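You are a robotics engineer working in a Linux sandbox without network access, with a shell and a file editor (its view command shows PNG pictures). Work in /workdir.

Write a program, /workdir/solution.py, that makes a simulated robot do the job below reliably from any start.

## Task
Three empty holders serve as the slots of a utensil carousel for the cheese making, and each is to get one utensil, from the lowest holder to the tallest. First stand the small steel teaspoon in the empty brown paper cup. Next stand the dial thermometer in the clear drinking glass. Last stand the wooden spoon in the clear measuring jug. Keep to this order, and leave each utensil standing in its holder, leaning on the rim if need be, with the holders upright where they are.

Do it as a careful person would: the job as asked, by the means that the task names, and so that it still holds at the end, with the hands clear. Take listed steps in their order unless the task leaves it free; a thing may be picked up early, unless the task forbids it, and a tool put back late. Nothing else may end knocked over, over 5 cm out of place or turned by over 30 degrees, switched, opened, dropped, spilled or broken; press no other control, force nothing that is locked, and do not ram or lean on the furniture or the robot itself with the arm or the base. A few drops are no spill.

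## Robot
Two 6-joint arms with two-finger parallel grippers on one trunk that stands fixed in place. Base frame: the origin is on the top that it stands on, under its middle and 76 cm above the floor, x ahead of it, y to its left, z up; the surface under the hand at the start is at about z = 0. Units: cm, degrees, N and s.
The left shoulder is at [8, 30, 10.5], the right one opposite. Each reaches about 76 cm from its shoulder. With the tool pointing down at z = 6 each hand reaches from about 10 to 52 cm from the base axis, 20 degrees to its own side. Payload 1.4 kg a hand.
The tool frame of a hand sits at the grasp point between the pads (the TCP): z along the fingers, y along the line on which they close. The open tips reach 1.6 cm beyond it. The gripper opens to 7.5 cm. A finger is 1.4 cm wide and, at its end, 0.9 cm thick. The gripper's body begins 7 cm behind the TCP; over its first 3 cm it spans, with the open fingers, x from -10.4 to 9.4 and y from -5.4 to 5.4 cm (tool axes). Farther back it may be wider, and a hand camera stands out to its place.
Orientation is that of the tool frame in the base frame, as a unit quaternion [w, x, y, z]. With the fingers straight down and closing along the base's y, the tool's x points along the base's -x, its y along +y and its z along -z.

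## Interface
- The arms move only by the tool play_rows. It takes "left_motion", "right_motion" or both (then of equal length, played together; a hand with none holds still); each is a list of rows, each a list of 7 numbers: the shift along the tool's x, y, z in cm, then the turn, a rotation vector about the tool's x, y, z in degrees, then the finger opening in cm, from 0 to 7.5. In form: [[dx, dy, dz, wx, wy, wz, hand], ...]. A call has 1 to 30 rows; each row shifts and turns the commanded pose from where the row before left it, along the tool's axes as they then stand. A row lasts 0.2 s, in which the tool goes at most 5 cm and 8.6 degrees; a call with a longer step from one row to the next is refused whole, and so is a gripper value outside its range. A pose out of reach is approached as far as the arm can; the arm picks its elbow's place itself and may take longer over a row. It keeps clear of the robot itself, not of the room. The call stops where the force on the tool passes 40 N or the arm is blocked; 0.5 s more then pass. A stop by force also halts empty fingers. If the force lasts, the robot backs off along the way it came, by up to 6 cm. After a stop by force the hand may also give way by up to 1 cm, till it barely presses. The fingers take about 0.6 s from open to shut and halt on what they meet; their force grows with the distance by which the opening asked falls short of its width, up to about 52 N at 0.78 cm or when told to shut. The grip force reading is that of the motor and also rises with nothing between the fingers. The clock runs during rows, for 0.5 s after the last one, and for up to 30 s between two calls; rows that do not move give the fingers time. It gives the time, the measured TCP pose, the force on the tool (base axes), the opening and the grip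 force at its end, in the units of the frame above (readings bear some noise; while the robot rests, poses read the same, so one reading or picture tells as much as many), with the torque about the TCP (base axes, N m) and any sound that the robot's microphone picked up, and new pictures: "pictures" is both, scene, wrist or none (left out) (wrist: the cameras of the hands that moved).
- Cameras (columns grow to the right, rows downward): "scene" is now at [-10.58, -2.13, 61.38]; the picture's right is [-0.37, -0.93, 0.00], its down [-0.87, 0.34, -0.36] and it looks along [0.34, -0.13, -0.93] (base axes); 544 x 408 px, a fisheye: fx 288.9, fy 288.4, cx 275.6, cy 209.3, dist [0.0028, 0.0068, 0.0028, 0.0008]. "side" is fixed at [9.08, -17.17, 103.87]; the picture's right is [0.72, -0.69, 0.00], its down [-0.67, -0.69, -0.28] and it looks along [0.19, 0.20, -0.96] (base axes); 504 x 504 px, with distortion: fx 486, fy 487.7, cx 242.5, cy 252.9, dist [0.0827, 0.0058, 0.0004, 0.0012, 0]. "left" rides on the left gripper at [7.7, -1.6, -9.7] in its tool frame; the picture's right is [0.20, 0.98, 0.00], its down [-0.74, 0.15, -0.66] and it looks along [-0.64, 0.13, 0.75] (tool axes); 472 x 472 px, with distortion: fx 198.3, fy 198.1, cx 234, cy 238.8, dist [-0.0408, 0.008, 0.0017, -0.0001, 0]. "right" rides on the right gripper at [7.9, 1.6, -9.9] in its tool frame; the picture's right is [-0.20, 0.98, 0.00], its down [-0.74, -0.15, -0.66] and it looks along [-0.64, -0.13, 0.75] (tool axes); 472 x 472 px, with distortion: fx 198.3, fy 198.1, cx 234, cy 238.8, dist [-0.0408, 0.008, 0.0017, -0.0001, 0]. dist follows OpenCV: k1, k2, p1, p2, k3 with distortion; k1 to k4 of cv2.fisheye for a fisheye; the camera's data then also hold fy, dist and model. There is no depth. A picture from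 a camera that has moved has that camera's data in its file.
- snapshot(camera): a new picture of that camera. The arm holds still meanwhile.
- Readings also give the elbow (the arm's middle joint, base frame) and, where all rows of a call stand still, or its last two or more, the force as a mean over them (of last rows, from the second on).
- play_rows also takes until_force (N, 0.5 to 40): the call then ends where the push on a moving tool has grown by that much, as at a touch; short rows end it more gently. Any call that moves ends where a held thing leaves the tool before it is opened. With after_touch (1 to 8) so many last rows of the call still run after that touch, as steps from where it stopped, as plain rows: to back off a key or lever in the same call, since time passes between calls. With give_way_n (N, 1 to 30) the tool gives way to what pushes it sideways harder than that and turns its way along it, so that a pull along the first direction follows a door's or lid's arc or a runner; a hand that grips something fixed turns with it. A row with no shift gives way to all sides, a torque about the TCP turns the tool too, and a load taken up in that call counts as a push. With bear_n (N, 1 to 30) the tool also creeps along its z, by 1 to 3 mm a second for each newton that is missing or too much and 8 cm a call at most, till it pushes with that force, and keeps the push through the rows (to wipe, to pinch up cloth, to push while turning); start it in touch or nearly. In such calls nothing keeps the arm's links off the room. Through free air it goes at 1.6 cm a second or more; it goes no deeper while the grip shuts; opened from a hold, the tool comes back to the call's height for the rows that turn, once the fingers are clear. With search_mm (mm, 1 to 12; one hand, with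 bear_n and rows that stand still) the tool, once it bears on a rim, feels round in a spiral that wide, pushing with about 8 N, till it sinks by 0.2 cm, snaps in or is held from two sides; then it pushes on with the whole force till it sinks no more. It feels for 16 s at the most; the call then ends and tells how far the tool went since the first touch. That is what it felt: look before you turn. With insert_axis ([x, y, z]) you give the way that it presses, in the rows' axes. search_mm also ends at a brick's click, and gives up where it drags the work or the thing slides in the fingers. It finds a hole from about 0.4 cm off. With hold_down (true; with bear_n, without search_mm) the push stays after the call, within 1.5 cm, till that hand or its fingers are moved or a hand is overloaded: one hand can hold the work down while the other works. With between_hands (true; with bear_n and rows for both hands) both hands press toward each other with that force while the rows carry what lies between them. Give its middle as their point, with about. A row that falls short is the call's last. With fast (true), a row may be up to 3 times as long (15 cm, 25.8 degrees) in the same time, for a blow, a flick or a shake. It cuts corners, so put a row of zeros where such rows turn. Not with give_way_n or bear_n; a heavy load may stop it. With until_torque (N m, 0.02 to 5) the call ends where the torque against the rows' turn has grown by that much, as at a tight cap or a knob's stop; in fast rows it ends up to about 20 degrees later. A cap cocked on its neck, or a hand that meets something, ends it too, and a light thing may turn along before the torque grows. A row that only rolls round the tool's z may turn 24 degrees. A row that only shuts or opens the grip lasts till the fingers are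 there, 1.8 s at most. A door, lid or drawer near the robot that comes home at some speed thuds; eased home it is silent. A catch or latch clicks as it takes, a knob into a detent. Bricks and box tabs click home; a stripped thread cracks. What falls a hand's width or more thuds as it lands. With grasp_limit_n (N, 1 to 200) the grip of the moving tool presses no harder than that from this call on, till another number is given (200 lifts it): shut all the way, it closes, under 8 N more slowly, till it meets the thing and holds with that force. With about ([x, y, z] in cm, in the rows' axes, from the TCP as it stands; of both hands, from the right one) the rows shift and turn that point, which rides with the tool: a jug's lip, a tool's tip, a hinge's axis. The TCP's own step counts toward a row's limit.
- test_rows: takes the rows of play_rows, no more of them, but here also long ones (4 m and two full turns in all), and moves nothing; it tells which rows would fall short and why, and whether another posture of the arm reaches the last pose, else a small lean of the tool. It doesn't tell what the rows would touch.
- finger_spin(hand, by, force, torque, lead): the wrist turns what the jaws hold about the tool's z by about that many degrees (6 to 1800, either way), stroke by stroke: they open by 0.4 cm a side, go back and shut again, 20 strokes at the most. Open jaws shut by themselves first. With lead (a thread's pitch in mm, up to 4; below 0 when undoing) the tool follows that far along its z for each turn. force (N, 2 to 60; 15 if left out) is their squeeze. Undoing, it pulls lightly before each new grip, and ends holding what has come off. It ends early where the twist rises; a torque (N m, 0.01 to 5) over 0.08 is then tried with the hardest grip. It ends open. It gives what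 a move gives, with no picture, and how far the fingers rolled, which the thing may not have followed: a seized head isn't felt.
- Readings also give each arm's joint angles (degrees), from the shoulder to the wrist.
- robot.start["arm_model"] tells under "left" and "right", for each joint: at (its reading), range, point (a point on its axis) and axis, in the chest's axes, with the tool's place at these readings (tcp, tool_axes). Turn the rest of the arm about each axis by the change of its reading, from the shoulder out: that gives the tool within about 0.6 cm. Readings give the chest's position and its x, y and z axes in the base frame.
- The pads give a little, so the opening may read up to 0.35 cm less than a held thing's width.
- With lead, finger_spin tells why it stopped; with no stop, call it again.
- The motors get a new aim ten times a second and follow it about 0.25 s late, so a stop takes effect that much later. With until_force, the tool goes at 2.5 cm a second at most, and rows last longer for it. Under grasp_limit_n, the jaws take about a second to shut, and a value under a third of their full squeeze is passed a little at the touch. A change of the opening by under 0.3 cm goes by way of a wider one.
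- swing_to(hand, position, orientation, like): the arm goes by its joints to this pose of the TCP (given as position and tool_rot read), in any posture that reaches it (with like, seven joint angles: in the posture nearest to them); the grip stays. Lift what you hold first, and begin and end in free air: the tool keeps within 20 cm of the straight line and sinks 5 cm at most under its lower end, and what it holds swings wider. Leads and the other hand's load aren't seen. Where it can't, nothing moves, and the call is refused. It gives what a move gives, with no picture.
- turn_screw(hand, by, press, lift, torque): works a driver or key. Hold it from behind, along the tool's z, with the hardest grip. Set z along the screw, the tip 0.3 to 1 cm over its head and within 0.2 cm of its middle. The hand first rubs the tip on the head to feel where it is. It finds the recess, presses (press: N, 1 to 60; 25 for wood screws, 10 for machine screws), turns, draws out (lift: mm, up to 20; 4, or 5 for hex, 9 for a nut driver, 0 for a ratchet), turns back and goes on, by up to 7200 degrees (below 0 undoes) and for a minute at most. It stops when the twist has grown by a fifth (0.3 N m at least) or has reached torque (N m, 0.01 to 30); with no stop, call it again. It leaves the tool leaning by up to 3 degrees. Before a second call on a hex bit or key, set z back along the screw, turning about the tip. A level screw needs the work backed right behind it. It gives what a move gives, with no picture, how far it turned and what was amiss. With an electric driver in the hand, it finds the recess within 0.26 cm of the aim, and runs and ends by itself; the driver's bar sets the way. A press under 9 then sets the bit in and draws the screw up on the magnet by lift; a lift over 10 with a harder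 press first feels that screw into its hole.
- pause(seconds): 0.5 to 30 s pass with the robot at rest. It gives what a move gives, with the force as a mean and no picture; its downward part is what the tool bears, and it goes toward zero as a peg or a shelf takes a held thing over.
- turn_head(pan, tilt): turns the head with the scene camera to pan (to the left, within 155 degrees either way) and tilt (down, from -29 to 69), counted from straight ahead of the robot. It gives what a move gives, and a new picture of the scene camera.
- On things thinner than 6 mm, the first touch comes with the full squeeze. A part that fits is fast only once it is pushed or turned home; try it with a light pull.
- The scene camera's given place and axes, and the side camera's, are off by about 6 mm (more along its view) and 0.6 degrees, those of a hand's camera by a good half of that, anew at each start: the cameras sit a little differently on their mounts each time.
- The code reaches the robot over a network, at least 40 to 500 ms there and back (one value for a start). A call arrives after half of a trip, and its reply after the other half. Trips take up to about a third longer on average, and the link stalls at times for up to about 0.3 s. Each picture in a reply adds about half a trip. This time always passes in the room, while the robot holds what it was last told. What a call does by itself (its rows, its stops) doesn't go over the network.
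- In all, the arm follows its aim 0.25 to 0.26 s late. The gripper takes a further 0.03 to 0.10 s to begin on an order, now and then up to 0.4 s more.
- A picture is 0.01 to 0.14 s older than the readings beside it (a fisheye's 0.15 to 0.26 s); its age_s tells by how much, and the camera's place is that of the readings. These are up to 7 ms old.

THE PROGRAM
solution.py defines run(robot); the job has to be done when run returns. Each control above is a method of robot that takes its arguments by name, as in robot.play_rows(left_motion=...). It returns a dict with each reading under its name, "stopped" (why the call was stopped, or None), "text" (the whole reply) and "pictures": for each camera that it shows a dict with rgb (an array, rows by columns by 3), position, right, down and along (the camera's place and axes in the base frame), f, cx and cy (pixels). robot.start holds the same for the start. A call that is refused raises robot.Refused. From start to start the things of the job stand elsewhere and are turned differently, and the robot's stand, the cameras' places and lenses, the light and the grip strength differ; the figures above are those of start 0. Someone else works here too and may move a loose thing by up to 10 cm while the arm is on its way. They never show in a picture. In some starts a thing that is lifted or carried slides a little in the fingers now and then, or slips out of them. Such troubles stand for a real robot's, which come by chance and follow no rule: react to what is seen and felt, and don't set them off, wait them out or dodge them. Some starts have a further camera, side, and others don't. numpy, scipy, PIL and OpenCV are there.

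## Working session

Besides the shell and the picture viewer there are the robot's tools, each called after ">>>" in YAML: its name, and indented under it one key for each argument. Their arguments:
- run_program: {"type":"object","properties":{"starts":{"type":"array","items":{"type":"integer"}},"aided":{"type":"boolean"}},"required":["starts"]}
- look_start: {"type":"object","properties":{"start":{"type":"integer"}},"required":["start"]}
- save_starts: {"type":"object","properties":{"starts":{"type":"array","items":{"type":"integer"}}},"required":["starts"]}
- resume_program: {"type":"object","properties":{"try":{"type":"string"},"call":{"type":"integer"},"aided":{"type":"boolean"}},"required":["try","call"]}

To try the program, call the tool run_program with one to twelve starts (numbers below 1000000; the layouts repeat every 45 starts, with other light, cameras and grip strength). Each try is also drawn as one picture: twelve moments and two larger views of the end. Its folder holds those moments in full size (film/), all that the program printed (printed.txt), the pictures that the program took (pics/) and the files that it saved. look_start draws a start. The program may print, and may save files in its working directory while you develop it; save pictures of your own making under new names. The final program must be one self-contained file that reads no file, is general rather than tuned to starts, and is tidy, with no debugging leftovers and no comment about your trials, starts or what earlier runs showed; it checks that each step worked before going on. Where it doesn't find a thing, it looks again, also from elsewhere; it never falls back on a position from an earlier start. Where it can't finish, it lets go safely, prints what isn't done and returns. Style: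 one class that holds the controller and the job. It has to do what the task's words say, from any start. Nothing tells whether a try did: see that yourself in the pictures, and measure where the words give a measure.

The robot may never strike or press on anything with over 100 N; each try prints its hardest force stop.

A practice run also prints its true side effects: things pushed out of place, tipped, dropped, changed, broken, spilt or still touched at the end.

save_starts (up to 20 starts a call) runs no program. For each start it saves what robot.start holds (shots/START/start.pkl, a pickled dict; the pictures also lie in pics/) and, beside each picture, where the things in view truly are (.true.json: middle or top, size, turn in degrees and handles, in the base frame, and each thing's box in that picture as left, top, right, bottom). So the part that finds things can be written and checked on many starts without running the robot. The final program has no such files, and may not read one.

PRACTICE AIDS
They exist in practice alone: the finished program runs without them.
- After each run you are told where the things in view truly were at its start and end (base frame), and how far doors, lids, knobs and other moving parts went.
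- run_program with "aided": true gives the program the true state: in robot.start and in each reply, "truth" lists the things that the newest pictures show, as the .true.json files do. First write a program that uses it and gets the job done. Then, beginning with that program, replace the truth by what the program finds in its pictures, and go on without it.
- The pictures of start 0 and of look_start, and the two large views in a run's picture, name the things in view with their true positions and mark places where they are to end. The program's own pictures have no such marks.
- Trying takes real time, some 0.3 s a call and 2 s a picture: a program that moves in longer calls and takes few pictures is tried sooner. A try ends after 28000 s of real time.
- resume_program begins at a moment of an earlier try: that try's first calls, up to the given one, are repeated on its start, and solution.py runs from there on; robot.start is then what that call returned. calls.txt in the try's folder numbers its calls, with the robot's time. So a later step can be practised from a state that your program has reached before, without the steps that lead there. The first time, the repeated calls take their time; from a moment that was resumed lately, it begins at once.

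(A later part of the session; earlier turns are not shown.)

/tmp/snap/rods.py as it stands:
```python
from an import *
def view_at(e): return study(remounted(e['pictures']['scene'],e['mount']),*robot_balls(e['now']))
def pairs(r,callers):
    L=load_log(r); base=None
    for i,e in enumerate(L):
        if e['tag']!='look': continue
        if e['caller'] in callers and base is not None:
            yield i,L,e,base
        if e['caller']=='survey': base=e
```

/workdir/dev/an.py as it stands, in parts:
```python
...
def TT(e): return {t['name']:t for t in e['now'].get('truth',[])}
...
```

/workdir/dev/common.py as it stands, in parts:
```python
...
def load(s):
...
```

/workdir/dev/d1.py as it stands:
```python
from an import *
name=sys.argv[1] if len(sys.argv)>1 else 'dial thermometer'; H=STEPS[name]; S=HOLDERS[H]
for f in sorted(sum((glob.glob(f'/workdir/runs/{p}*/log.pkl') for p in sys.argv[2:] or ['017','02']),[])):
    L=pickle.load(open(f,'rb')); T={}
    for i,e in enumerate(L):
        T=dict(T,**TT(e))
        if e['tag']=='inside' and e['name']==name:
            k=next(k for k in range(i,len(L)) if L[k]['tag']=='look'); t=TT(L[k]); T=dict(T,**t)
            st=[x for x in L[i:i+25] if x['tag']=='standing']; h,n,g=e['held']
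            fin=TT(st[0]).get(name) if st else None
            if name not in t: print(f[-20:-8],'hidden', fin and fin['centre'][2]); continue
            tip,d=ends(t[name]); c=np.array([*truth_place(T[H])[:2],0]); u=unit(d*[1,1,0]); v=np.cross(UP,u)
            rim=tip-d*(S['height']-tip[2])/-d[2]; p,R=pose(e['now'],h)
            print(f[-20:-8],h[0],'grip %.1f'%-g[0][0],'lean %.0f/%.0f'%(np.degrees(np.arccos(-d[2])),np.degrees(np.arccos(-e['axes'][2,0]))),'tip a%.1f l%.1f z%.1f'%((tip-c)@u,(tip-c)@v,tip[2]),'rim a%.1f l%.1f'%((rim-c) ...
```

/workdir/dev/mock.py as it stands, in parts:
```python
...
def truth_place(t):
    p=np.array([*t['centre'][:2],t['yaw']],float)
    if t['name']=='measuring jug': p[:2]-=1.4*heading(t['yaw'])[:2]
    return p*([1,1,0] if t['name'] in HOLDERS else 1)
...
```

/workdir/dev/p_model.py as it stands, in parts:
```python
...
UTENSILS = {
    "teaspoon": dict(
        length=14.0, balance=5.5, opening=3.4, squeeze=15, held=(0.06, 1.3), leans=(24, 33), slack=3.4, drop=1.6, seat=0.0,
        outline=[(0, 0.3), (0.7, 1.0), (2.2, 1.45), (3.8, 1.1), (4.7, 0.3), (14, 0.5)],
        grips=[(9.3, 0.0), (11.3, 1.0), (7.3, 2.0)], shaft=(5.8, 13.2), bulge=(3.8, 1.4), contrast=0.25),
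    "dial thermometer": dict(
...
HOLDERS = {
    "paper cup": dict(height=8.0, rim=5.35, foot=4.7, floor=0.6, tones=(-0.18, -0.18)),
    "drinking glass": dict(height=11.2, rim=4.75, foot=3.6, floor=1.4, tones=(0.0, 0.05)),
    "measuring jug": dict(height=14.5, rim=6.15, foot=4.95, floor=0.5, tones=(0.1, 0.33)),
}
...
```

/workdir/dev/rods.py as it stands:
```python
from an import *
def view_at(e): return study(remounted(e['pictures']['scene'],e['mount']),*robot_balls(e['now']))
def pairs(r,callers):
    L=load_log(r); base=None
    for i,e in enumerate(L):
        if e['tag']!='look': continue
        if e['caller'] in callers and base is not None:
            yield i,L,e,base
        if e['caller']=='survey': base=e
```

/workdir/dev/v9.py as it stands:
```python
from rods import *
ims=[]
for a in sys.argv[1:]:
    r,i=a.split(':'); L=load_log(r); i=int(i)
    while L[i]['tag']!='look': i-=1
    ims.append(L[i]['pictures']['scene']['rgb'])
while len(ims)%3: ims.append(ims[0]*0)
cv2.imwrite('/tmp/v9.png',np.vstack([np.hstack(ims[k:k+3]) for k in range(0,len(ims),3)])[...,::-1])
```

>>> run_program:
  starts: [140,141,142,143,144,145,146,147,148,149,150,151]
  aided: true

```text
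start 140: the program ran to its end; ended at 215 s after 88 calls; force stops 0; side effects: none; picture: runs/033_start140/film.png
truly, at the start (base frame, cm): teaspoon middle [14.3, -17.1, 0.7], turned -106.0 degrees; paper cup middle [37.0, -13.0, 4.0], turned -90.0 degrees; dial thermometer middle [36.8, 25.0, 0.6], turned 95.0 degrees; drinking glass middle [50.4, 1.2, 5.6], turned -92.0 degrees; wooden spoon middle [22.8, 14.4, 0.8], turned -78.0 degrees; measuring jug middle [51.3, 25.5, 7.3], turned 107.0 degrees; paper cup of salt middle [38.1, -29.7, 4.0], turned 10.0 degrees; dough scraper middle [52.7, -22.4, 0.6], turned 90.0 degrees; hob plus button middle [45.6, -47.7, 3.8], slid to -0.0 (shut 0.0, open 0.2); ricotta basket middle [52.0, 43.5, 3.6], turned -90.0 degrees; steel dish middle [32.7, -46.5, 1.6], turned -90.0 degrees; hob minus button middle [49.6, -47.7, 3.8], slid to -0.0 (shut 0.0, open 0.2); dough scraper middle [51.1, -18.2, 0.9], turned -93.0 degrees; ricotta basket middle [65.0, 44.0, 3.6], turned -73.0 degrees; skimmer middle [33.8, -59.6, 2.0], turned -86.0 degrees; hob power button middle [64.0, -47.7, 3.8], slid to -0.0 (shut 0.0, open 0.2)
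truly, at the end (base frame, cm): teaspoon middle [37.4, -11.7, 5.6], turned -118.0 degrees; paper cup middle [37.0, -13.0, 4.0], turned -90.0 degrees; dial thermometer middle [48.4, -2.3, 11.2], turned 54.0 degrees; drinking glass middle [50.4, 1.2, 5.6], turned -92.0 degrees; wooden spoon middle [47.9, 24.6, 12.9], turned 2.0 degrees; measuring jug middle [51.3, 25.5, 7.3], turned 107.0 degrees
truly, parts that move: hob plus button slides from 0 (shut) to 2 (open) mm: -0 at the start, -0 to -0 on the way, -0 at the end; hob minus button slides from 0 (shut) to 2 (open) mm: -0 at the start, -0 to -0 on the way, -0 at the end; hob power button slides from 0 (shut) to 2 (open) mm: -0 at the start, -0 to -0 on the way, -0 at the end
clock 214.6 cpu 75

start 141: the program ran to its end; ended at 387 s after 132 calls; force stops 0; side effects: none; picture: runs/033_start141/film.png
truly, at the start (base frame, cm): teaspoon middle [17.6, -16.8, 0.7], turned 96.0 degrees; paper cup middle [32.4, -13.8, 4.0], turned 104.0 degrees; dial thermometer middle [35.7, 8.3, 0.6], turned -80.0 degrees; drinking glass middle [50.6, 0.3, 5.6], turned 47.0 degrees; wooden spoon middle [21.6, 15.6, 0.8], turned -103.0 degrees; measuring jug middle [51.0, 18.4, 7.3], turned 90.0 degrees; paper cup of salt middle [38.1, -29.7, 4.0], turned 10.0 degrees; dough scraper middle [52.7, -22.4, 0.6], turned 90.0 degrees; hob plus button middle [45.6, -47.7, 3.8], slid to -0.0 (shut 0.0, open 0.2); ricotta basket middle [52.0, 43.5, 3.6], turned -90.0 degrees; steel dish middle [32.7, -46.5, 1.6], turned -90.0 degrees; hob minus button middle [49.6, -47.7, 3.8], slid to -0.0 (shut 0.0, open 0.2); dough scraper middle [51.1, -18.2, 0.9], turned -93.0 degrees; skimmer middle [33.8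, -59.6, 2.0], turned -86.0 degrees; ricotta basket middle [65.0, 44.0, 3.6], turned -73.0 degrees; hob power button middle [64.0, -47.7, 3.8], slid to -0.0 (shut 0.0, open 0.2)
truly, at the end (base frame, cm): teaspoon middle [33.1, -12.6, 5.6], turned -96.0 degrees; paper cup middle [32.4, -13.8, 4.0], turned 104.0 degrees; dial thermometer middle [54.5, -0.1, 11.1], turned 178.0 degrees; drinking glass middle [50.6, 0.3, 5.6], turned 47.0 degrees; wooden spoon middle [51.0, 12.5, 12.5], turned 93.0 degrees; measuring jug middle [50.9, 18.4, 7.3], turned 91.0 degrees
truly, parts that move: hob plus button slides from 0 (shut) to 2 (open) mm: -0 at the start, -0 to -0 on the way, -0 at the end; hob minus button slides from 0 (shut) to 2 (open) mm: -0 at the start, -0 to -0 on the way, -0 at the end; hob power button slides from 0 (shut) to 2 (open) mm: -0 at the start, -0 to -0 on the way, -0 at the end
STOP 71.5  teaspoon 3.42
clock 386.9 cpu 108

start 142: the program ran to its end; ended at 213 s after 85 calls; force stops 0; side effects: none; picture: runs/033_start142/film.png
truly, at the start (base frame, cm): teaspoon middle [21.4, -19.1, 0.7], turned -87.0 degrees; paper cup middle [32.9, -20.0, 4.0], turned -74.0 degrees; dial thermometer middle [36.8, 3.9, 0.6], turned -98.0 degrees; drinking glass middle [49.4, -3.1, 5.6], turned -17.0 degrees; wooden spoon middle [15.9, 13.8, 0.8], turned 163.0 degrees; measuring jug middle [49.9, 14.0, 7.3], turned -91.0 degrees; paper cup of salt middle [38.1, -34.7, 4.0], turned 10.0 degrees; dough scraper middle [52.7, -27.4, 0.6], turned 90.0 degrees; ricotta basket middle [52.0, 38.5, 3.6], turned -90.0 degrees; dough scraper middle [51.1, -23.2, 0.9], turned -93.0 degrees; hob plus button middle [45.6, -52.7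, 3.8], slid to -0.0 (shut 0.0, open 0.2); steel dish middle [32.7, -51.5, 1.6], turned -90.0 degrees; hob minus button middle [49.6, -52.7, 3.8], slid to -0.0 (shut 0.0, open 0.2); ladle middle [31.5, 62.0, 4.4], turned -88.0 degrees; ricotta basket middle [65.0, 39.0, 3.6], turned -73.0 degrees; egg middle [71.1, -36.5, 3.3], turned 23.0 degrees
truly, at the end (base frame, cm): teaspoon middle [33.5, -18.7, 5.6], turned -125.0 degrees; paper cup middle [32.9, -20.0, 4.0], turned -74.0 degrees; dial thermometer middle [46.0, -5.2, 11.5], turned 35.0 degrees; drinking glass middle [49.7, -3.0, 5.6], turned -18.0 degrees; wooden spoon middle [50.1, 12.2, 12.9], turned 84.0 degrees; measuring jug middle [49.9, 14.6, 7.3], turned -90.0 degrees
truly, parts that move: hob plus button slides from 0 (shut) to 2 (open) mm: -0 at the start, -0 to -0 on the way, -0 at the end; hob minus button slides from 0 (shut) to 2 (open) mm: -0 at the start, -0 to -0 on the way, -0 at the end
clock 213.2 cpu 75

start 143: the program ran to its end; ended at 1173 s after 318 calls; force stops 0; side effects: none; picture: runs/033_start143/film.png
truly, at the start (base frame, cm): teaspoon middle [22.5, -23.9, 0.7], turned 9.0 degrees; paper cup middle [37.0, -18.0, 4.0], turned -90.0 degrees; dial thermometer middle [38.5, -0.4, 0.6], turned -90.0 degrees; drinking glass middle [53.1, -9.0, 5.6], turned 86.0 degrees; wooden spoon middle [20.8, 2.2, 0.8], turned 129.0 degrees; measuring jug middle [42.8, 24.1, 7.3], turned -1.0 degrees; paper cup of salt middle [38.1, -34.7, 4.0], turned 10.0 degrees; ricotta basket middle [52.0, 38.5, 3.6], turned -90.0 degrees; dough scraper middle [52.7, -27.4, 0.6], turned 90.0 degrees; dough scraper middle [51.1, -23.2, 0.9], turned -93.0 degrees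; hob plus button middle [45.6, -52.7, 3.8], slid to -0.0 (shut 0.0, open 0.2); steel dish middle [32.7, -51.5, 1.6], turned -90.0 degrees; hob minus button middle [49.6, -52.7, 3.8], slid to -0.0 (shut 0.0, open 0.2); ladle middle [31.5, 62.0, 4.4], turned -88.0 degrees; ricotta basket middle [65.0, 39.0, 3.6], turned -73.0 degrees; egg middle [71.1, -36.5, 3.3], turned 23.0 degrees
truly, at the end (base frame, cm): teaspoon middle [15.1, -24.3, 0.8], turned 78.0 degrees; paper cup middle [37.0, -18.0, 4.0], turned -90.0 degrees; dial thermometer middle [38.5, -0.4, 0.6], turned -90.0 degrees; drinking glass middle [53.1, -9.0, 5.6], turned 86.0 degrees; wooden spoon middle [20.8, 2.2, 0.8], turned 129.0 degrees; measuring jug middle [42.8, 24.1, 7.3], turned -1.0 degrees
truly, parts that move: hob plus button slides from 0 (shut) to 2 (open) mm: -0 at the start, -0 to -0 on the way, -0 at the end; hob minus button slides from 0 (shut) to 2 (open) mm: -0 at the start, -0 to -0 on the way, -0 at the end
disturbed 45.8 ['pape', 'drin', 'meas', 'teas'] [0.1  0.05 0.04 0.52]
STOP 144.3  teaspoon 3.41
Stopped: too many attempts have failed.
Not done: the teaspoon does not stand in the paper cup.
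Not done: the dial thermometer does not stand in the drinking glass.
Not done: the wooden spoon does not stand in the measuring jug.
clock 1173.2 cpu 477

start 144: the program ran to its end; ended at 2199 s after 701 calls; force stops 0; side effects: none; picture: runs/033_start144/film.png
truly, at the start (base frame, cm): teaspoon middle [13.0, -13.5, 0.7], turned -150.0 degrees; paper cup middle [30.9, -20.1, 4.0], turned -94.0 degrees; dial thermometer middle [28.2, 13.5, 0.6], turned 104.0 degrees; drinking glass middle [45.9, -8.3, 5.6], turned -160.0 degrees; wooden spoon middle [17.5, 14.7, 0.8], turned -90.0 degrees; measuring jug middle [43.8, 8.5, 7.3], turned 90.0 degrees; ricotta basket middle [47.0, 33.5, 3.6], turned -90.0 degrees; dough scraper middle [46.1, -28.2, 0.9], turned -93.0 degrees; dough scraper middle [47.7, -32.4, 0.6], turned 90.0 degrees; paper cup of salt middle [33.1, -39.7, 4.0], turned 10.0 degrees; ricotta basket middle [60.0, 34.0, 3.6], turned -73.0 degrees; ladle middle [26.5, 57.0, 4.4], turned -88.0 degrees; hob plus button middle [40.6, -57.7, 3.8], slid to -0.0 (shut 0.0, open 0.2); colander middle [52.0, 55.0, 6.3], turned -70.0 degrees; hob minus button middle [44.6, -57.7, 3.8], slid to -0.0 (shut 0.0, open 0.2); steel dish middle [27.7, -56.5, 1.6], turned -90.0 degrees
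truly, at the end (base frame, cm): teaspoon middle [10.1, -19.5, 0.7], turned -147.0 degrees; paper cup middle [30.9, -20.1, 4.0], turned -94.0 degrees; dial thermometer middle [28.2, 13.5, 0.6], turned 104.0 degrees; drinking glass middle [45.9, -8.3, 5.6], turned -160.0 degrees; wooden spoon middle [17.5, 14.7, 0.8], turned -90.0 degrees; measuring jug middle [43.8, 8.5, 7.3], turned 90.0 degrees
truly, parts that move: hob plus button slides from 0 (shut) to 2 (open) mm: -0 at the start, -0 to -0 on the way, -0 at the end; hob minus button slides from 0 (shut) to 2 (open) mm: -0 at the start, -0 to -0 on the way, -0 at the end; hob power button slides from 0 (shut) to 2 (open) mm: -0 at the start, -0 to -0 on the way, -0 at the end
disturbed 47.7 ['pape', 'drin', 'meas', 'teas'] [0.09 0.03 0.02 0.57]
Stopped: too many attempts have failed.
Not done: the teaspoon does not stand in the paper cup.
Not done: the dial thermometer does not stand in the drinking glass.
Not done: the wooden spoon does not stand in the measuring jug.
clock 2198.9 cpu 872

start 145: the program ran to its end; ended at 215 s after 89 calls; force stops 0; side effects: none; picture: runs/033_start145/film.png
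truly, at the start (base frame, cm): teaspoon middle [19.8, -5.6, 0.7], turned 90.0 degrees; paper cup middle [37.0, -18.0, 4.0], turned -90.0 degrees; dial thermometer middle [38.5, -0.4, 0.6], turned -90.0 degrees; drinking glass middle [51.4, -8.2, 5.6], turned 14.0 degrees; wooden spoon middle [19.1, 13.0, 0.8], turned 148.0 degrees; measuring jug middle [51.3, 8.8, 7.3], turned 99.0 degrees; paper cup of salt middle [38.1, -34.7, 4.0], turned 10.0 degrees; ricotta basket middle [52.0, 38.5, 3.6], turned -90.0 degrees; dough scraper middle [52.7, -27.4, 0.6], turned 90.0 degrees; dough scraper middle [51.1, -23.2, 0.9], turned -93.0 degrees; hob plus button middle [45.6, -52.7, 3.8], slid to -0.0 (shut 0.0, open 0.2); steel dish middle [32.7, -51.5, 1.6], turned -90.0 degrees; hob minus button middle [49.6, -52.7, 3.8], slid to -0.0 (shut 0.0, open 0.2); ladle middle [31.5, 62.0, 4.4], turned -88.0 degrees; ricotta basket middle [65.0, 39.0, 3.6], turned -73.0 degrees; egg middle [71.1, -36.5, 3.3], turned 23.0 degrees
truly, at the end (base frame, cm): teaspoon middle [37.4, -19.5, 5.6], turned 84.0 degrees; paper cup middle [37.0, -18.1, 4.0], turned -90.0 degrees; dial thermometer middle [55.2, -7.3, 11.1], turned -164.0 degrees; drinking glass middle [51.4, -8.2, 5.6], turned 14.0 degrees; wooden spoon middle [48.4, 11.3, 14.6], turned -58.0 degrees; measuring jug middle [51.3, 8.8, 7.3], turned 99.0 degrees
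truly, parts that move: hob plus button slides from 0 (shut) to 2 (open) mm: -0 at the start, -0 to -0 on the way, -0 at the end; hob minus button slides from 0 (shut) to 2 (open) mm: -0 at the start, -0 to -0 on the way, -0 at the end; hob power button slides from 0 (shut) to 2 (open) mm: -0 at the start, -0 to -0 on the way, -0 at the end
clock 215.2 cpu 78

start 146: the program ran to its end; ended at 400 s after 158 calls; force stops 0; side effects: none; picture: runs/033_start146/film.png
truly, at the start (base frame, cm): teaspoon middle [19.6, -19.3, 0.7], turned 29.0 degrees; paper cup middle [37.0, -13.0, 4.0], turned -90.0 degrees; dial thermometer middle [20.0, 2.7, 0.6], turned -154.0 degrees; drinking glass middle [49.3, -4.0, 5.6], turned -94.0 degrees; wooden spoon middle [18.7, 18.5, 0.8], turned 9.0 degrees; measuring jug middle [50.2, 17.1, 7.3], turned -87.0 degrees; paper cup of salt middle [38.1, -29.7, 4.0], turned 10.0 degrees; dough scraper middle [52.7, -22.4, 0.6], turned 90.0 degrees; ricotta basket middle [52.0, 43.5, 3.6], turned -90.0 degrees; hob plus button middle [45.6, -47.7, 3.8], slid to -0.0 (shut 0.0, open 0.2); steel dish middle [32.7, -46.5, 1.6], turned -90.0 degrees; hob minus button middle [49.6, -47.7, 3.8], slid to -0.0 (shut 0.0, open 0.2); dough scraper middle [51.1, -18.2, 0.9], turned -93.0 degrees; ricotta basket middle [65.0, 44.0, 3.6], turned -73.0 degrees; skimmer middle [33.8, -59.6, 2.0], turned -86.0 degrees; hob power button middle [64.0, -47.7, 3.8], slid to -0.0 (shut 0.0, open 0.2)
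truly, at the end (base frame, cm): teaspoon middle [38.1, -12.3, 5.6], turned -129.0 degrees; paper cup middle [37.0, -13.0, 4.0], turned -90.0 degrees; dial thermometer middle [46.3, -1.5, 11.1], turned -43.0 degrees; drinking glass middle [49.3, -4.0, 5.6], turned -93.0 degrees; wooden spoon middle [50.6, 14.9, 12.9], turned 100.0 degrees; measuring jug middle [50.2, 17.2, 7.3], turned -86.0 degrees
truly, parts that move: hob plus button slides from 0 (shut) to 2 (open) mm: -0 at the start, -0 to -0 on the way, -0 at the end; hob minus button slides from 0 (shut) to 2 (open) mm: -0 at the start, -0 to -0 on the way, -0 at the end; hob power button slides from 0 (shut) to 2 (open) mm: -0 at the start, -0 to -0 on the way, -0 at the end
STOP 186.7  dial thermometer 3.42
clock 399.9 cpu 145

start 147: the program ran to its end; ended at 239 s after 94 calls; force stops 0; side effects: none; picture: runs/033_start147/film.png
truly, at the start (base frame, cm): teaspoon middle [20.3, -16.3, 0.7], turned -35.0 degrees; paper cup middle [37.0, -13.0, 4.0], turned -90.0 degrees; dial thermometer middle [37.4, 25.4, 0.6], turned 83.0 degrees; drinking glass middle [53.5, 0.2, 5.6], turned -116.0 degrees; wooden spoon middle [24.3, 16.4, 0.8], turned -106.0 degrees; measuring jug middle [52.5, 21.5, 7.3], turned 89.0 degrees; paper cup of salt middle [38.1, -29.7, 4.0], turned 10.0 degrees; dough scraper middle [52.7, -22.4, 0.6], turned 90.0 degrees; hob plus button middle [45.6, -47.7, 3.8], slid to -0.0 (shut 0.0, open 0.2); ricotta basket middle [52.0, 43.5, 3.6], turned -90.0 degrees; steel dish middle [32.7, -46.5, 1.6], turned -90.0 degrees; hob minus button middle [49.6, -47.7, 3.8], slid to -0.0 (shut 0.0, open 0.2); dough scraper middle [51.1, -18.2, 0.9], turned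 -93.0 degrees; ricotta basket middle [65.0, 44.0, 3.6], turned -73.0 degrees; skimmer middle [33.8, -59.6, 2.0], turned -86.0 degrees; hob power button middle [64.0, -47.7, 3.8], slid to -0.0 (shut 0.0, open 0.2)
truly, at the end (base frame, cm): teaspoon middle [37.4, -11.6, 5.6], turned -132.0 degrees; paper cup middle [37.0, -13.0, 4.0], turned -90.0 degrees; dial thermometer middle [51.8, -2.3, 11.2], turned 43.0 degrees; drinking glass middle [54.5, 0.5, 5.6], turned -121.0 degrees; wooden spoon middle [51.7, 16.7, 12.5], turned 89.0 degrees; measuring jug middle [52.3, 22.5, 7.3], turned 85.0 degrees
truly, parts that move: hob plus button slides from 0 (shut) to 2 (open) mm: -0 at the start, -0 to -0 on the way, -0 at the end; hob minus button slides from 0 (shut) to 2 (open) mm: -0 at the start, -0 to -0 on the way, -0 at the end; hob power button slides from 0 (shut) to 2 (open) mm: -0 at the start, -0 to -0 on the way, -0 at the end
disturbed 98.8 ['pape', 'drin', 'meas', 'dial'] [0.02 0.02 0.06 0.97]
clock 238.8 cpu 85

start 148: the program ran to its end; ended at 610 s after 237 calls; force stops 0; side effects: none; picture: runs/033_start148/film.png
truly, at the start (base frame, cm): teaspoon middle [21.7, -4.5, 0.7], turned -178.0 degrees; paper cup middle [37.0, -13.0, 4.0], turned -90.0 degrees; dial thermometer middle [38.5, 4.6, 0.6], turned -90.0 degrees; drinking glass middle [52.9, -2.2, 5.6], turned 9.0 degrees; wooden spoon middle [21.5, 17.9, 0.8], turned 105.0 degrees; measuring jug middle [48.0, 18.5, 7.3], turned -90.0 degrees; paper cup of salt middle [38.1, -29.7, 4.0], turned 10.0 degrees; dough scraper middle [52.7, -22.4, 0.6], turned 90.0 degrees; hob plus button middle [45.6, -47.7, 3.8], slid to -0.0 (shut 0.0, open 0.2);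 steel dish middle [32.7, -46.5, 1.6], turned -90.0 degrees; hob minus button middle [49.6, -47.7, 3.8], slid to -0.0 (shut 0.0, open 0.2); dough scraper middle [51.1, -18.2, 0.9], turned -93.0 degrees; ricotta basket middle [52.0, 43.5, 3.6], turned -90.0 degrees; skimmer middle [33.8, -59.6, 2.0], turned -86.0 degrees; ladle middle [31.5, 67.0, 4.4], turned -88.0 degrees; hob power button middle [64.0, -47.7, 3.8], slid to -0.0 (shut 0.0, open 0.2)
truly, at the end (base frame, cm): teaspoon middle [38.1, -12.0, 5.6], turned -169.0 degrees; paper cup middle [37.0, -13.0, 4.0], turned -90.0 degrees; dial thermometer middle [51.1, -5.3, 11.2], turned 51.0 degrees; drinking glass middle [53.2, -1.9, 5.6], turned 10.0 degrees; wooden spoon middle [47.9, 18.1, 12.9], turned 85.0 degrees; measuring jug middle [47.8, 20.4, 7.3], turned -92.0 degrees
truly, parts that move: hob plus button slides from 0 (shut) to 2 (open) mm: -0 at the start, -0 to -0 on the way, -0 at the end; hob minus button slides from 0 (shut) to 2 (open) mm: -0 at the start, -0 to -0 on the way, -0 at the end; hob power button slides from 0 (shut) to 2 (open) mm: -0 at the start, -0 to -0 on the way, -0 at the end
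STOP 53.6  teaspoon 3.41
STOP 96.3  teaspoon 3.41
STOP 439.0  wooden spoon 4.0
STOP 488.1  wooden spoon 4.03
STOP 539.6  wooden spoon 3.99
clock 610.1 cpu 226

start 149: the program ran to its end; ended at 522 s after 189 calls; force stops 2, the hardest at 40 N; side effects: none; picture: runs/033_start149/film.png
truly, at the start (base frame, cm): teaspoon middle [24.0, -17.6, 0.7], turned -127.0 degrees; paper cup middle [37.0, -13.0, 4.0], turned -90.0 degrees; dial thermometer middle [38.5, 4.6, 0.6], turned -90.0 degrees; drinking glass middle [51.8, 0.1, 5.6], turned -122.0 degrees; wooden spoon middle [20.9, 11.5, 0.8], turned -36.0 degrees; measuring jug middle [48.0, 18.5, 7.3], turned -90.0 degrees; paper cup of salt middle [38.1, -29.7, 4.0], turned 10.0 degrees; dough scraper middle [52.7, -22.4, 0.6], turned 90.0 degrees; hob plus button middle [45.6, -47.7, 3.8], slid to -0.0 (shut 0.0, open 0.2); steel dish middle [32.7, -46.5, 1.6], turned -90.0 degrees; hob minus button middle [49.6, -47.7, 3.8], slid to -0.0 (shut 0.0, open 0.2); dough scraper middle [51.1, -18.2, 0.9], turned -93.0 degrees; ricotta basket middle [52.0, 43.5, 3.6], turned -90.0 degrees; skimmer middle [33.8, -59.6, 2.0], turned -86.0 degrees; ladle middle [31.5, 67.0, 4.4], turned -88.0 degrees; hob power button middle [64.0, -47.7, 3.8], slid to -0.0 (shut 0.0, open 0.2)
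truly, at the end (base frame, cm): teaspoon middle [38.0, -12.2, 5.6], turned -122.0 degrees; paper cup middle [37.0, -13.0, 4.0], turned -90.0 degrees; dial thermometer middle [54.4, -2.7, 11.1], turned 133.0 degrees; drinking glass middle [51.9, 0.4, 5.6], turned -127.0 degrees; wooden spoon middle [48.0, 16.2, 12.9], turned 95.0 degrees; measuring jug middle [48.0, 18.5, 7.3], turned -90.0 degrees
truly, parts that move: hob plus button slides from 0 (shut) to 2 (open) mm: -0 at the start, -0 to -0 on the way, -0 at the end; hob minus button slides from 0 (shut) to 2 (open) mm: -0 at the start, -0 to -0 on the way, -0 at the end; hob power button slides from 0 (shut) to 2 (open) mm: -0 at the start, -0 to -0 on the way, -0 at the end
disturbed 44.6 ['pape', 'drin', 'meas', 'teas'] [0.13 0.02 0.01 0.74]
STOP 98.1  teaspoon 3.36
STOP 286.2  the force on the tool passed its limit  dial thermometer 0.2
STOP 287.7  the force on the tool passed its limit  dial thermometer 0.2
clock 521.9 cpu 198

start 150: the program ran to its end; ended at 374 s after 130 calls; force stops 0; side effects: wooden spoon is still touched; picture: runs/033_start150/film.png
truly, at the start (base frame, cm): teaspoon middle [20.5, -0.2, 0.7], turned -175.0 degrees; paper cup middle [37.0, -13.0, 4.0], turned -90.0 degrees; dial thermometer middle [38.5, 4.6, 0.6], turned -90.0 degrees; drinking glass middle [52.8, 2.1, 5.6], turned -89.0 degrees; wooden spoon middle [19.1, 15.2, 0.8], turned -25.0 degrees; measuring jug middle [48.0, 18.5, 7.3], turned -90.0 degrees; paper cup of salt middle [38.1, -29.7, 4.0], turned 10.0 degrees; dough scraper middle [52.7, -22.4, 0.6], turned 90.0 degrees; hob plus button middle [45.6, -47.7, 3.8], slid to -0.0 (shut 0.0, open 0.2); steel dish middle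 [32.7, -46.5, 1.6], turned -90.0 degrees; hob minus button middle [49.6, -47.7, 3.8], slid to -0.0 (shut 0.0, open 0.2); dough scraper middle [51.1, -18.2, 0.9], turned -93.0 degrees; ricotta basket middle [52.0, 43.5, 3.6], turned -90.0 degrees; skimmer middle [33.8, -59.6, 2.0], turned -86.0 degrees; ladle middle [31.5, 67.0, 4.4], turned -88.0 degrees; paper cup of eggs middle [73.3, -32.8, 3.7], turned -70.0 degrees
truly, at the end (base frame, cm): teaspoon middle [37.5, -11.9, 5.6], turned -129.0 degrees; paper cup middle [37.0, -13.0, 4.0], turned -90.0 degrees; dial thermometer middle [57.4, 3.2, 12.0], turned -164.0 degrees; drinking glass middle [52.8, 2.1, 5.6], turned -89.0 degrees; wooden spoon middle [43.6, 20.0, 36.4], turned -87.0 degrees; measuring jug middle [48.0, 18.5, 7.3], turned -90.0 degrees; ricotta basket middle [52.0, 43.5, 3.6], turned -90.0 degrees
truly, parts that move: hob plus button slides from 0 (shut) to 2 (open) mm: -0 at the start, -0 to -0 on the way, -0 at the end; hob minus button slides from 0 (shut) to 2 (open) mm: -0 at the start, -0 to -0 on the way, -0 at the end; dial turns from 0 (shut) to 355 (open) degrees: 0 at the start, 0 to 0 on the way, 0 at the end
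STOP 123.4  dial thermometer 3.41
disturbed 147.5 ['pape', 'drin', 'meas', 'dial'] [0.02 0.49 0.14 0.03]
disturbed 315.1 ['pape', 'drin', 'meas', 'wood'] [0.01 0.   0.01 0.57]
Stopped: there is no place to lay the wooden spoon down.
Stopped: there is no place to lay the wooden spoon down.
Not done: the wooden spoon does not stand in the measuring jug.
clock 374.4 cpu 169

start 151: the program ran to its end; ended at 264 s after 112 calls; force stops 0; side effects: none; picture: runs/033_start151/film.png
truly, at the start (base frame, cm): teaspoon middle [23.0, -17.2, 0.7], turned -45.0 degrees; paper cup middle [37.0, -13.0, 4.0], turned -90.0 degrees; dial thermometer middle [38.5, 4.6, 0.6], turned -90.0 degrees; drinking glass middle [51.7, 3.1, 5.6], turned -5.0 degrees; wooden spoon middle [24.2, 15.3, 0.8], turned 57.0 degrees; measuring jug middle [48.0, 18.5, 7.3], turned -90.0 degrees; paper cup of salt middle [38.1, -29.7, 4.0], turned 10.0 degrees; dough scraper middle [52.7, -22.4, 0.6], turned 90.0 degrees; hob plus button middle [45.6, -47.7, 3.8], slid to -0.0 (shut 0.0, open 0.2); steel dish middle [32.7, -46.5, 1.6], turned -90.0 degrees; ricotta basket middle [52.0, 43.5, 3.6], turned -90.0 degrees; hob minus button middle [49.6, -47.7, 3.8], slid to -0.0 (shut 0.0, open 0.2); dough scraper middle [51.1, -18.2, 0.9], turned -93.0 degrees; skimmer middle [33.8, -59.6, 2.0], turned -86.0 degrees; ricotta basket middle [65.0, 44.0, 3.6], turned -73.0 degrees; hob power button middle [64.0, -47.7, 3.8], slid to -0.0 (shut 0.0, open 0.2)
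truly, at the end (base frame, cm): teaspoon middle [37.7, -11.8, 5.6], turned -143.0 degrees; paper cup middle [36.9, -13.1, 4.0], turned -89.0 degrees; dial thermometer middle [55.7, 2.4, 11.1], turned 175.0 degrees; drinking glass middle [51.7, 3.1, 5.6], turned -5.0 degrees; wooden spoon middle [46.8, 16.4, 12.9], turned 75.0 degrees; measuring jug middle [48.0, 18.6, 7.3], turned -90.0 degrees
truly, parts that move: hob plus button slides from 0 (shut) to 2 (open) mm: -0 at the start, -0 to -0 on the way, -0 at the end; hob minus button slides from 0 (shut) to 2 (open) mm: -0 at the start, -0 to -0 on the way, -0 at the end; hob power button slides from 0 (shut) to 2 (open) mm: -0 at the start, -0 to -0 on the way, -0 at the end; dial turns from 0 (shut) to 355 (open) degrees: 0 at the start, 0 to 0 on the way, 0 at the end
clock 263.9 cpu 91
```

```bash
cd /workdir/dev; export OMP_NUM_THREADS=1 OPENBLAS_NUM_THREADS=1; F='s/ f[0-9]+:[a-z]+0\.[0-9]+//g'; python an3.py 143 | head -9; python an3.py 144 | head -6;  python an3.py 142 145 147 148 149 150 | sed -E "$F"; python d1.py "dial thermometer" 033; python d1.py "wooden spoon" 033; grep -cE "LAY" /tmp/m1.txt; grep -E "Stop|NOWAY" /tmp/m1.txt
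```

```text
== 143
 27s c7.0 ALARM26:come,teas0.52 f34:tea0.69 f36:tea0.59 f38:tea0.60 f40:tea0.68 f42:tea0.69 f43:tea0.56
 97s c6.9 GRIP r teas w0.44 z-0.1 ST-0.0
 150s c11.1
 194s c14.4 LU0.42 MISS2.2
 235s c17.2
 277s c20.4 LU0.43 MISS2.2
 320s c22.9
 365s c27.0 MISS3.5
== 144
 27s c0.3 ALARM26:come,teas0.57 f34:tea0.56 f43:tea0.61
 101s c5.0 LU0.10 OFF68:tea
 167s c7.2 LU0.12 f88:tea0.53 OFF93:tea
 236s c8.7 LU0.10 f113:tea0.53 OFF118:tea
 314s c11.6 LU0.13 OFF143:tea
== 142
 24s c0.3 GRIP r teas w0.67 z0.1 i0.0 S3.0[-0.6,1]e0.5 IN-0.1 ST7.2
 79s c4.6 GRIP l dial w0.22 z-0.2 i4.3 S10.4[0.3,3]e0.7 IN-0.1 ST2.2
 149s c0.7 GRIP l wood w1.04 z0.2 i0.4 S16.8[0.2,-1]e0.8 IN0.0 ST17.5 {'come': 0.19, 'pick': 0.1, 'aim': 0.06, 'set_': 0.08}
== 145
 25s c0.5 GRIP l teas w0.55 z0.5 i0.0 S5.3[0.3,2]e1.0 IN-0.2 ST6.0
 77s c2.4 GRIP r dial w0.22 z0.3 i0.8 S14.1[0.1,-0]e0.7 IN0.2 ST13.6
 136s c0.7 GRIP l wood w1.06 z-0.0 i0.4 S13.7[-1.4,-7]e0.6 MISS1.5 i2.0 S14.6[-0.6,-2]e0.6 IN0.0 ST14.0 {'come': 0.23, 'pick': 0.1, 'aim': 0.12, 'set_': 0.12}
== 147
 25s c0.3 GRIP r teas w0.74 z0.2 i0.0 S3.5[0.0,3]e1.2 IN-0.1 ST8.2
 78s c1.7 ALARM75:come,dial0.97
 108s c1.5 GRIP l dial w0.25 z0.0 i0.9 S7.7[0.3,-1]e0.8 IN-0.1 ST5.2
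 170s c0.7 GRIP l wood w1.03 z0.0 i0.4 S16.3[-0.7,1]e0.1 IN-0.1 ST15.8 {'come': 0.97, 'pick': 0.1, 'aim': 0.17, 'set_': 0.16}
== 148
 25s c1.9 GRIP l teas w0.7 z0.4 MISS0.6 ST-0.0
 61s c0.9 GRIP l teas w0.67 z0.4 i0.0 ST-0.0
 101s c0.8
 138s c4.5 GRIP r teas w0.72 z0.2 ST0.1
 198s c0.2 GRIP r teas w0.21 z0.2 i0.0 S5.7[0.7,2]e0.5 IN-0.1 ST6.1
 257s c5.2 GRIP l dial w0.24 z-0.0 ST-1.0
 319s c1.6 GRIP l dial w0.24 z-0.0 i0.9 S9.3[-0.3,4]e0.3 S9.6[-0.2,1]e0.2 IN-0.4 ST8.7
 394s c0.7 GRIP l wood w1.02 z0.1 MISS0.1 ST-1.5
 444s c0.7 GRIP l wood w1.0 z0.0 MISS0.1 ST-1.6
 493s c0.6 GRIP l wood w1.02 z0.0 MISS1.1 ST-1.6
 545s c0.6 GRIP l wood w1.02 z0.0 i0.4 S17.2[-0.6,1]e0.4 IN0.0 ST14.1 {'come': 0.17, 'pick': 0.16, 'aim': 0.08, 'set_': 0.08}
== 149
 26s c3.9 ALARM26:come,teas0.74
 54s c5.2 GRIP r teas w0.52 z0.6 MISS0.1 ST-0.0
 105s c0.3 GRIP r teas w0.56 z-0.0 i0.0 S5.6[0.3,3]e0.7 IN-0.2 ST7.9
 166s c5.1 GRIP l dial w0.21 z0.3 ST-1.0
 233s c1.6 GRIP r dial w0.2 z-0.1 i1.0 S9.5[-0.1,-3]e1.8 MISS10.8 MISS2.7 i2.0 S9.3[-0.4,2]e1.8 S9.1[-0.1,1]e1.9 IN0.7 MISS2.0 ST12.4
 324s c2.7
 372s c4.5 GRIP l wood w1.09 z-0.0 ST-1.5
 447s c0.6 GRIP l wood w1.0 z0.4 i0.4 S15.7[0.1,-5]e1.8 S16.2[-0.0,0]e1.9 IN-0.1 ST17.6 {'come': 0.74, 'pick': 0.13, 'aim': 0.07, 'set_': 0.25}
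== 150 OFF5:dri OFF6:mea OFF7:woo OFF8:dia OFF12:dri OFF13:mea OFF14:woo OFF15:dia
 24s c0.2 GRIP r teas w0.69 z0.1 i0.0 S5.0[-2.2,3]e1.4 S5.5[-0.1,1]e1.6 IN-0.1 OFF66:dri OFF67:mea ST6.7 OFF69:woo OFF70:dia
 79s c7.3 GRIP l dial w0.23 z0.5 MISS11.4 OFF98:dri OFF99:mea ST-1.0 OFF101:woo OFF102:dia
 129s c5.2 ALARM106:come,drin0.49 OFF109:dri OFF110:mea OFF111:woo OFF112:dia
 154s c5.2 GRIP l dial w0.24 z0.4 OFF159:dri OFF160:mea ST-1.0 OFF162:woo
 220s c1.7 GRIP r dial w0.23 z0.3 i0.8 S10.7[-1.0,1]e2.2 S10.8[-0.3,-0]e2.4 IN-0.3 OFF215:mea ST11.8 OFF217:woo
 294s c3.2 ALARM222:come,wood0.57 OFF226:mea OFF227:woo
 325s c3.1 ALARM232:come,wood0.59 GRIP r wood w1.0 z0.8 i2.5 S14.4[-0.1,40]e2.7 iinf {'come': 0.59, 'pick': 0.39, 'aim': 0.1, 'set_': 0.15}
033_start140 l grip 16.1 lean 22/31 tip a1.4 l-0.4 z0.3 rim a-3.0 l-0.4 yz 0.45 zz -0.45 dz -0.4 end 11.2
033_start141 r grip 15.8 lean 29/33 tip a1.8 l0.7 z1.2 rim a-3.7 l0.7 yz 0.39 zz -0.22 dz 0.4 end 11.1
033_start142 l grip 17.3 lean 24/33 tip a1.5 l-0.2 z0.7 rim a-3.3 l-0.2 yz -0.37 zz -0.47 dz -0.1 end 11.5
033_start145 r grip 15.7 lean 25/33 tip a1.2 l0.3 z0.5 rim a-3.7 l0.3 yz 0.38 zz -0.16 dz 0.2 end 11.1
033_start146 r grip 17.3 lean 23/31 tip a1.7 l-0.2 z0.4 rim a-2.8 l-0.2 yz -0.38 zz -0.43 dz -0.9 end 11.1
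033_start147 l grip 16.8 lean 26/33 tip a1.5 l-0.2 z0.1 rim a-3.9 l-0.2 yz 0.44 zz -0.19 dz -0.1 end 11.2
033_start148 l grip 17.6 lean 23/33 tip a1.3 l-0.6 z0.3 rim a-3.2 l-0.6 yz 0.44 zz -0.10 dz -0.4 end 11.2
033_start149 r grip 16.8 lean 23/33 tip a0.4 l-1.5 z0.2 rim a-4.2 l-1.5 yz 0.56 zz -0.25 dz 0.7 end 11.1
033_start150 r grip 17.0 lean 23/33 tip a1.9 l0.6 z1.7 rim a-2.2 l0.6 yz 0.39 zz -0.20 dz -0.3 end 12.0
033_start151 r grip 15.6 lean 26/33 tip a1.9 l0.9 z2.9 rim a-2.1 l0.9 yz 0.38 zz -0.23 dz 1.5 end 11.1
033_start140 r grip 18.7 lean 16/22 tip a-0.2 l-0.1 z1.4 rim a-4.1 l-0.1 yz -0.41 zz 0.10 dz -0.1 end 12.9
033_start141 l grip 18.6 lean 9/14 tip a-1.5 l-0.2 z2.1 rim a-3.6 l-0.2 yz 0.12 zz -0.37 dz 0.1 end 12.5
033_start142 l grip 18.5 lean 9/14 tip a-1.0 l-0.7 z1.4 rim a-3.2 l-0.7 yz 0.17 zz -0.35 dz 0.0 end 12.9
033_start145 l grip 20.8 lean 9/14 tip a-1.0 l0.4 z1.5 rim a-3.1 l0.4 yz 0.31 zz -0.29 dz 0.0 end 14.6
033_start146 l grip 18.7 lean 8/14 tip a-2.0 l0.2 z1.5 rim a-3.8 l0.2 yz 0.22 zz -0.32 dz -0.1 end 12.9
033_start147 l grip 19.4 lean 9/14 tip a-1.7 l-0.8 z1.2 rim a-3.9 l-0.8 yz 0.20 zz -0.32 dz -0.1 end 12.5
033_start148 l grip 19.3 lean 9/14 tip a-1.2 l-0.4 z1.4 rim a-3.4 l-0.4 yz 0.20 zz -0.33 dz 0.0 end 12.9
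033_start149 l grip 18.6 lean 9/14 tip a-2.1 l1.1 z2.6 rim a-4.0 l1.1 yz 0.18 zz -0.41 dz -0.1 end 12.9
033_start151 l grip 19.2 lean 9/14 tip a-1.6 l-0.2 z1.6 rim a-3.7 l-0.2 yz 0.16 zz -0.32 dz -0.0 end 12.9
17
```

```bash
cd /workdir/dev; export OMP_NUM_THREADS=1 OPENBLAS_NUM_THREADS=1; cat > q4.py <<'EOF'
from an import *
for f in sorted(sum((glob.glob(f'/workdir/runs/{k}*/log.pkl') for k in sys.argv[1:]),[])):
    L=pickle.load(open(f,'rb')); looks=[e for e in L if e['tag']=='look']; e=looks[2]; T={}
    for x in looks[:3]: T.update(TT(x))
    W=[x for x in looks if x['caller']=='come_down'][0]['where']
    print(f[14:26],e['mount'].round(2).tolist(),*[(W[n]-truth_place(T[n]))[:2] for n in [*HOLDERS,*UTENSILS] if n in W and n in T])
EOF
python q4.py 033 031; python v9.py 150:2 143:205 144:60; python an.py 143 150 280 | sed -E 's/ (pap|dri|mea|woo|dia) [0-9.-]+(\([0-9.]+\))?//g'
```

```text
031_start120 [-0.12, 0.23, -0.28, -0.39, -0.23, -0.01] [0.1 0.1] [0.7 0.3] [0.2 0.3] [-0.   0.1] [0.  0.3] [0.  0.4]
031_start123 [0.15, 0.2, -0.4, -0.37, 0.34, 0.17] [ 0. -0.] [ 0.1 -0.1] [0.3 0. ] [-0.3  0.1] [-0.1 -0. ] [-0.4 -0.5]
031_start130 [-0.12, 0.05, -0.07, -0.09, -0.19, 0.08] [ 0. -0.] [ 0.2 -0.1] [ 0.1 -0. ] [-0.   0.2] [0.  0.1] [-0.3 -0.2]
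031_start131 [-0.26, -0.05, 0.77, 0.23, -0.33, 0.35] [ 0.1 -0.1] [ 0.6 -0. ] [0.5 0.3] [-0.2  0.3] [0.3 0.1] [ 0.3 -0.2]
031_start132 [-0.2, 0.07, 0.2, -0.06, -0.42, -0.14] [ 0.1 -0. ] [ 0.3 -0. ] [-0.   0.1] [-0.  0.] [0.  0.1] [-0.  -0.7]
031_start133 [0.07, 0.1, -0.56, -0.26, 0.07, -0.13] [0.1 0.1] [0.2 0.1] [0.1 0.2] [-0.2  0.2] [0.  0.1] [-0.3  0.4]
031_start134 [0.36, 0.03, -0.19, -0.08, 0.7, 0.13] [-0.1 -0. ] [ 0.5 -0. ] [ 0.4 -0. ] [-0.2  0.4] [0.2 0.1] [ 0.2 -0.3]
031_start135 [0.35, 0.13, -0.16, -0.21, 0.76, 0.32] [0.1 0.1] [ 0.4 -0. ] [0.1 0.1] [-0.2  0. ] [ 0.2 -0.1] [ 0.2 -0.1]
031_start136 [-0.05, 0.16, 0.38, -0.15, -0.14, -0.15] [ 0.3 -0.2] [0.4 0.1] [0.3 0.1] [-0.   0.1] [ 0.2 -0.1] [-0.5 -0.6]
031_start137 [-0.16, 0.11, 0.3, -0.09, -0.1, 0.46] [ 0.1 -0.1] [ 0.4 -0.2] [0.3 0.1] [-0.1  0.1] [ 0.3 -0. ] [0.3 0. ]
033_start140 [0.19, 0.12, 0.14, -0.14, 0.4, 0.15] [ 0. -0.] [ 0.3 -0.1] [0.3 0. ] [-0.1  0.1] [0.2 0.2] [ 0.4 -0.3]
033_start141 [0.29, 0.2, 0.03, -0.28, 0.45, -0.18] [0.1 0.2] [ 0.1 -0. ] [-0.1 -0. ] [-0.2  0.3] [0.  0.1] [0.4 0. ]
033_start142 [-0.12, 0.43, 0.34, -0.53, -0.26, -0.1] [ 0.1 -0.1] [ 0.4 -0.3] [0.6 0.3] [-0.3  0.1] [0.5 0.2] [-0.2 -0. ]
033_start143 [-0.17, -0.07, 0.08, 0.11, -0.2, 0.29] [ 0. -0.] [ 0.1 -0. ] [-0.   0.1] [-0.1  0.2] [0.1 0.1] [ 0.  -0.1]
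033_start144 [0.03, -0.37, 0.15, 0.56, 0.09, 0.07] [ 0.1 -0.1] [ 0.6 -0.2] [ 0.5 -0. ] [-0.1 -0. ] [0.2 0.1] [0.4 0.1]
033_start145 [0.21, -0.09, 0.82, 0.29, 0.5, 0.31] [ 0. -0.] [ 0.2 -0.1] [ 0.1 -0. ] [-0.2  0.1] [-0.2 -0. ] [-0.4  0.1]
033_start146 [0.25, -0.13, -0.29, 0.12, 0.24, -0.52] [-0.2 -0. ] [-0.1 -0. ] [-0.3  0. ] [-0.2  0.2] [-0.1 -0. ] [-0.2 -0.4]
033_start147 [-0.11, -0.06, -0.66, -0.05, -0.1, 0.25] [ 0.1 -0. ] [ 0.3 -0.1] [ 0.1 -0.1] [-0.1  0.1] [-0.1 -0.1] [ 0.4 -0.1]
033_start148 [0.1, 0.09, 0.03, -0.12, 0.26, 0.21] [0.2 0.1] [ 0.3 -0. ] [0.2 0.2] [-0.1  0.1] [-0.1 -0. ] [-0.2 -0.7]
033_start149 [-0.18, 0.28, -0.64, -0.53, -0.35, -0.07] [0.1 0.1] [ 0.2 -0. ] [0.2 0.3] [-0.   0.5] [ 0.  -0.1] [-0.3  0.2]
033_start150 [0.5, 0.43, 2.02, -0.18, 0.87, -0.06] [-1.  -0.2] [-2.1 -0.8] [-1.7 -1.4] [-0.5 -0.7] [-1.5 -1.4] [-0.7 -1.4]
033_start151 [0.04, 0.07, 0.06, -0.08, -0.12, -0.47] [ 0.1 -0. ] [ 0.4 -0.1] [0.2 0.1] [-0.2  0.1] [ 0.  -0.1] [0.5 0.1]

79 169 come_d sh0.04,0.01,0.03,0.02 s0.3/0
82 173 come_d sh0.03,0.04,0.03,0.02 lu 1.04 a-1.5 l0.9 y-8 s0.1/0
86 178 come_d sh0.02,0.06,0.03,0.06 lu 0.88 a-1.8 l0.5 y-1 s0.2/0 s0.2/0 T!2.7/0 s0.1/0
93 194 clear_ tea 0.88(0.1) | c14.4 (8.0 0.1 inf)
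101 211 come_d sh0.17,0.01,0.04,0.02 s0.4/1
104 216 come_d sh0.06,0.06,0.03,0.05 lu 0.76 a-1.6 l0.6 y0 s0.4/0
108 222 come_d sh0.04,0.11,0.03,0.03 lu 0.42 a-0.8 l0.1 y0 s0.2/0 s!2.2/0 s0.2/1
114 235 clear_ tea 0.86(0.1) | c17.2 (10.7 0.1 inf)
122 252 come_d sh0.09,0.02,0.03,0.01 s0.4/1
125 257 come_d sh0.01,0.09,0.03,0.05 lu 0.92 a-2.0 l-0.1 y5 s0.4/0
129 262 come_d sh0.04,0.11,0.02,0.03 lu 0.92 a-1.6 l-0.3 y4 s0.2/0 s1.1/0 T!3.4/0 s0.2/0
136 277 clear_ tea 0.85(0.2) | c20.4 (12.5 0.1 inf)
```

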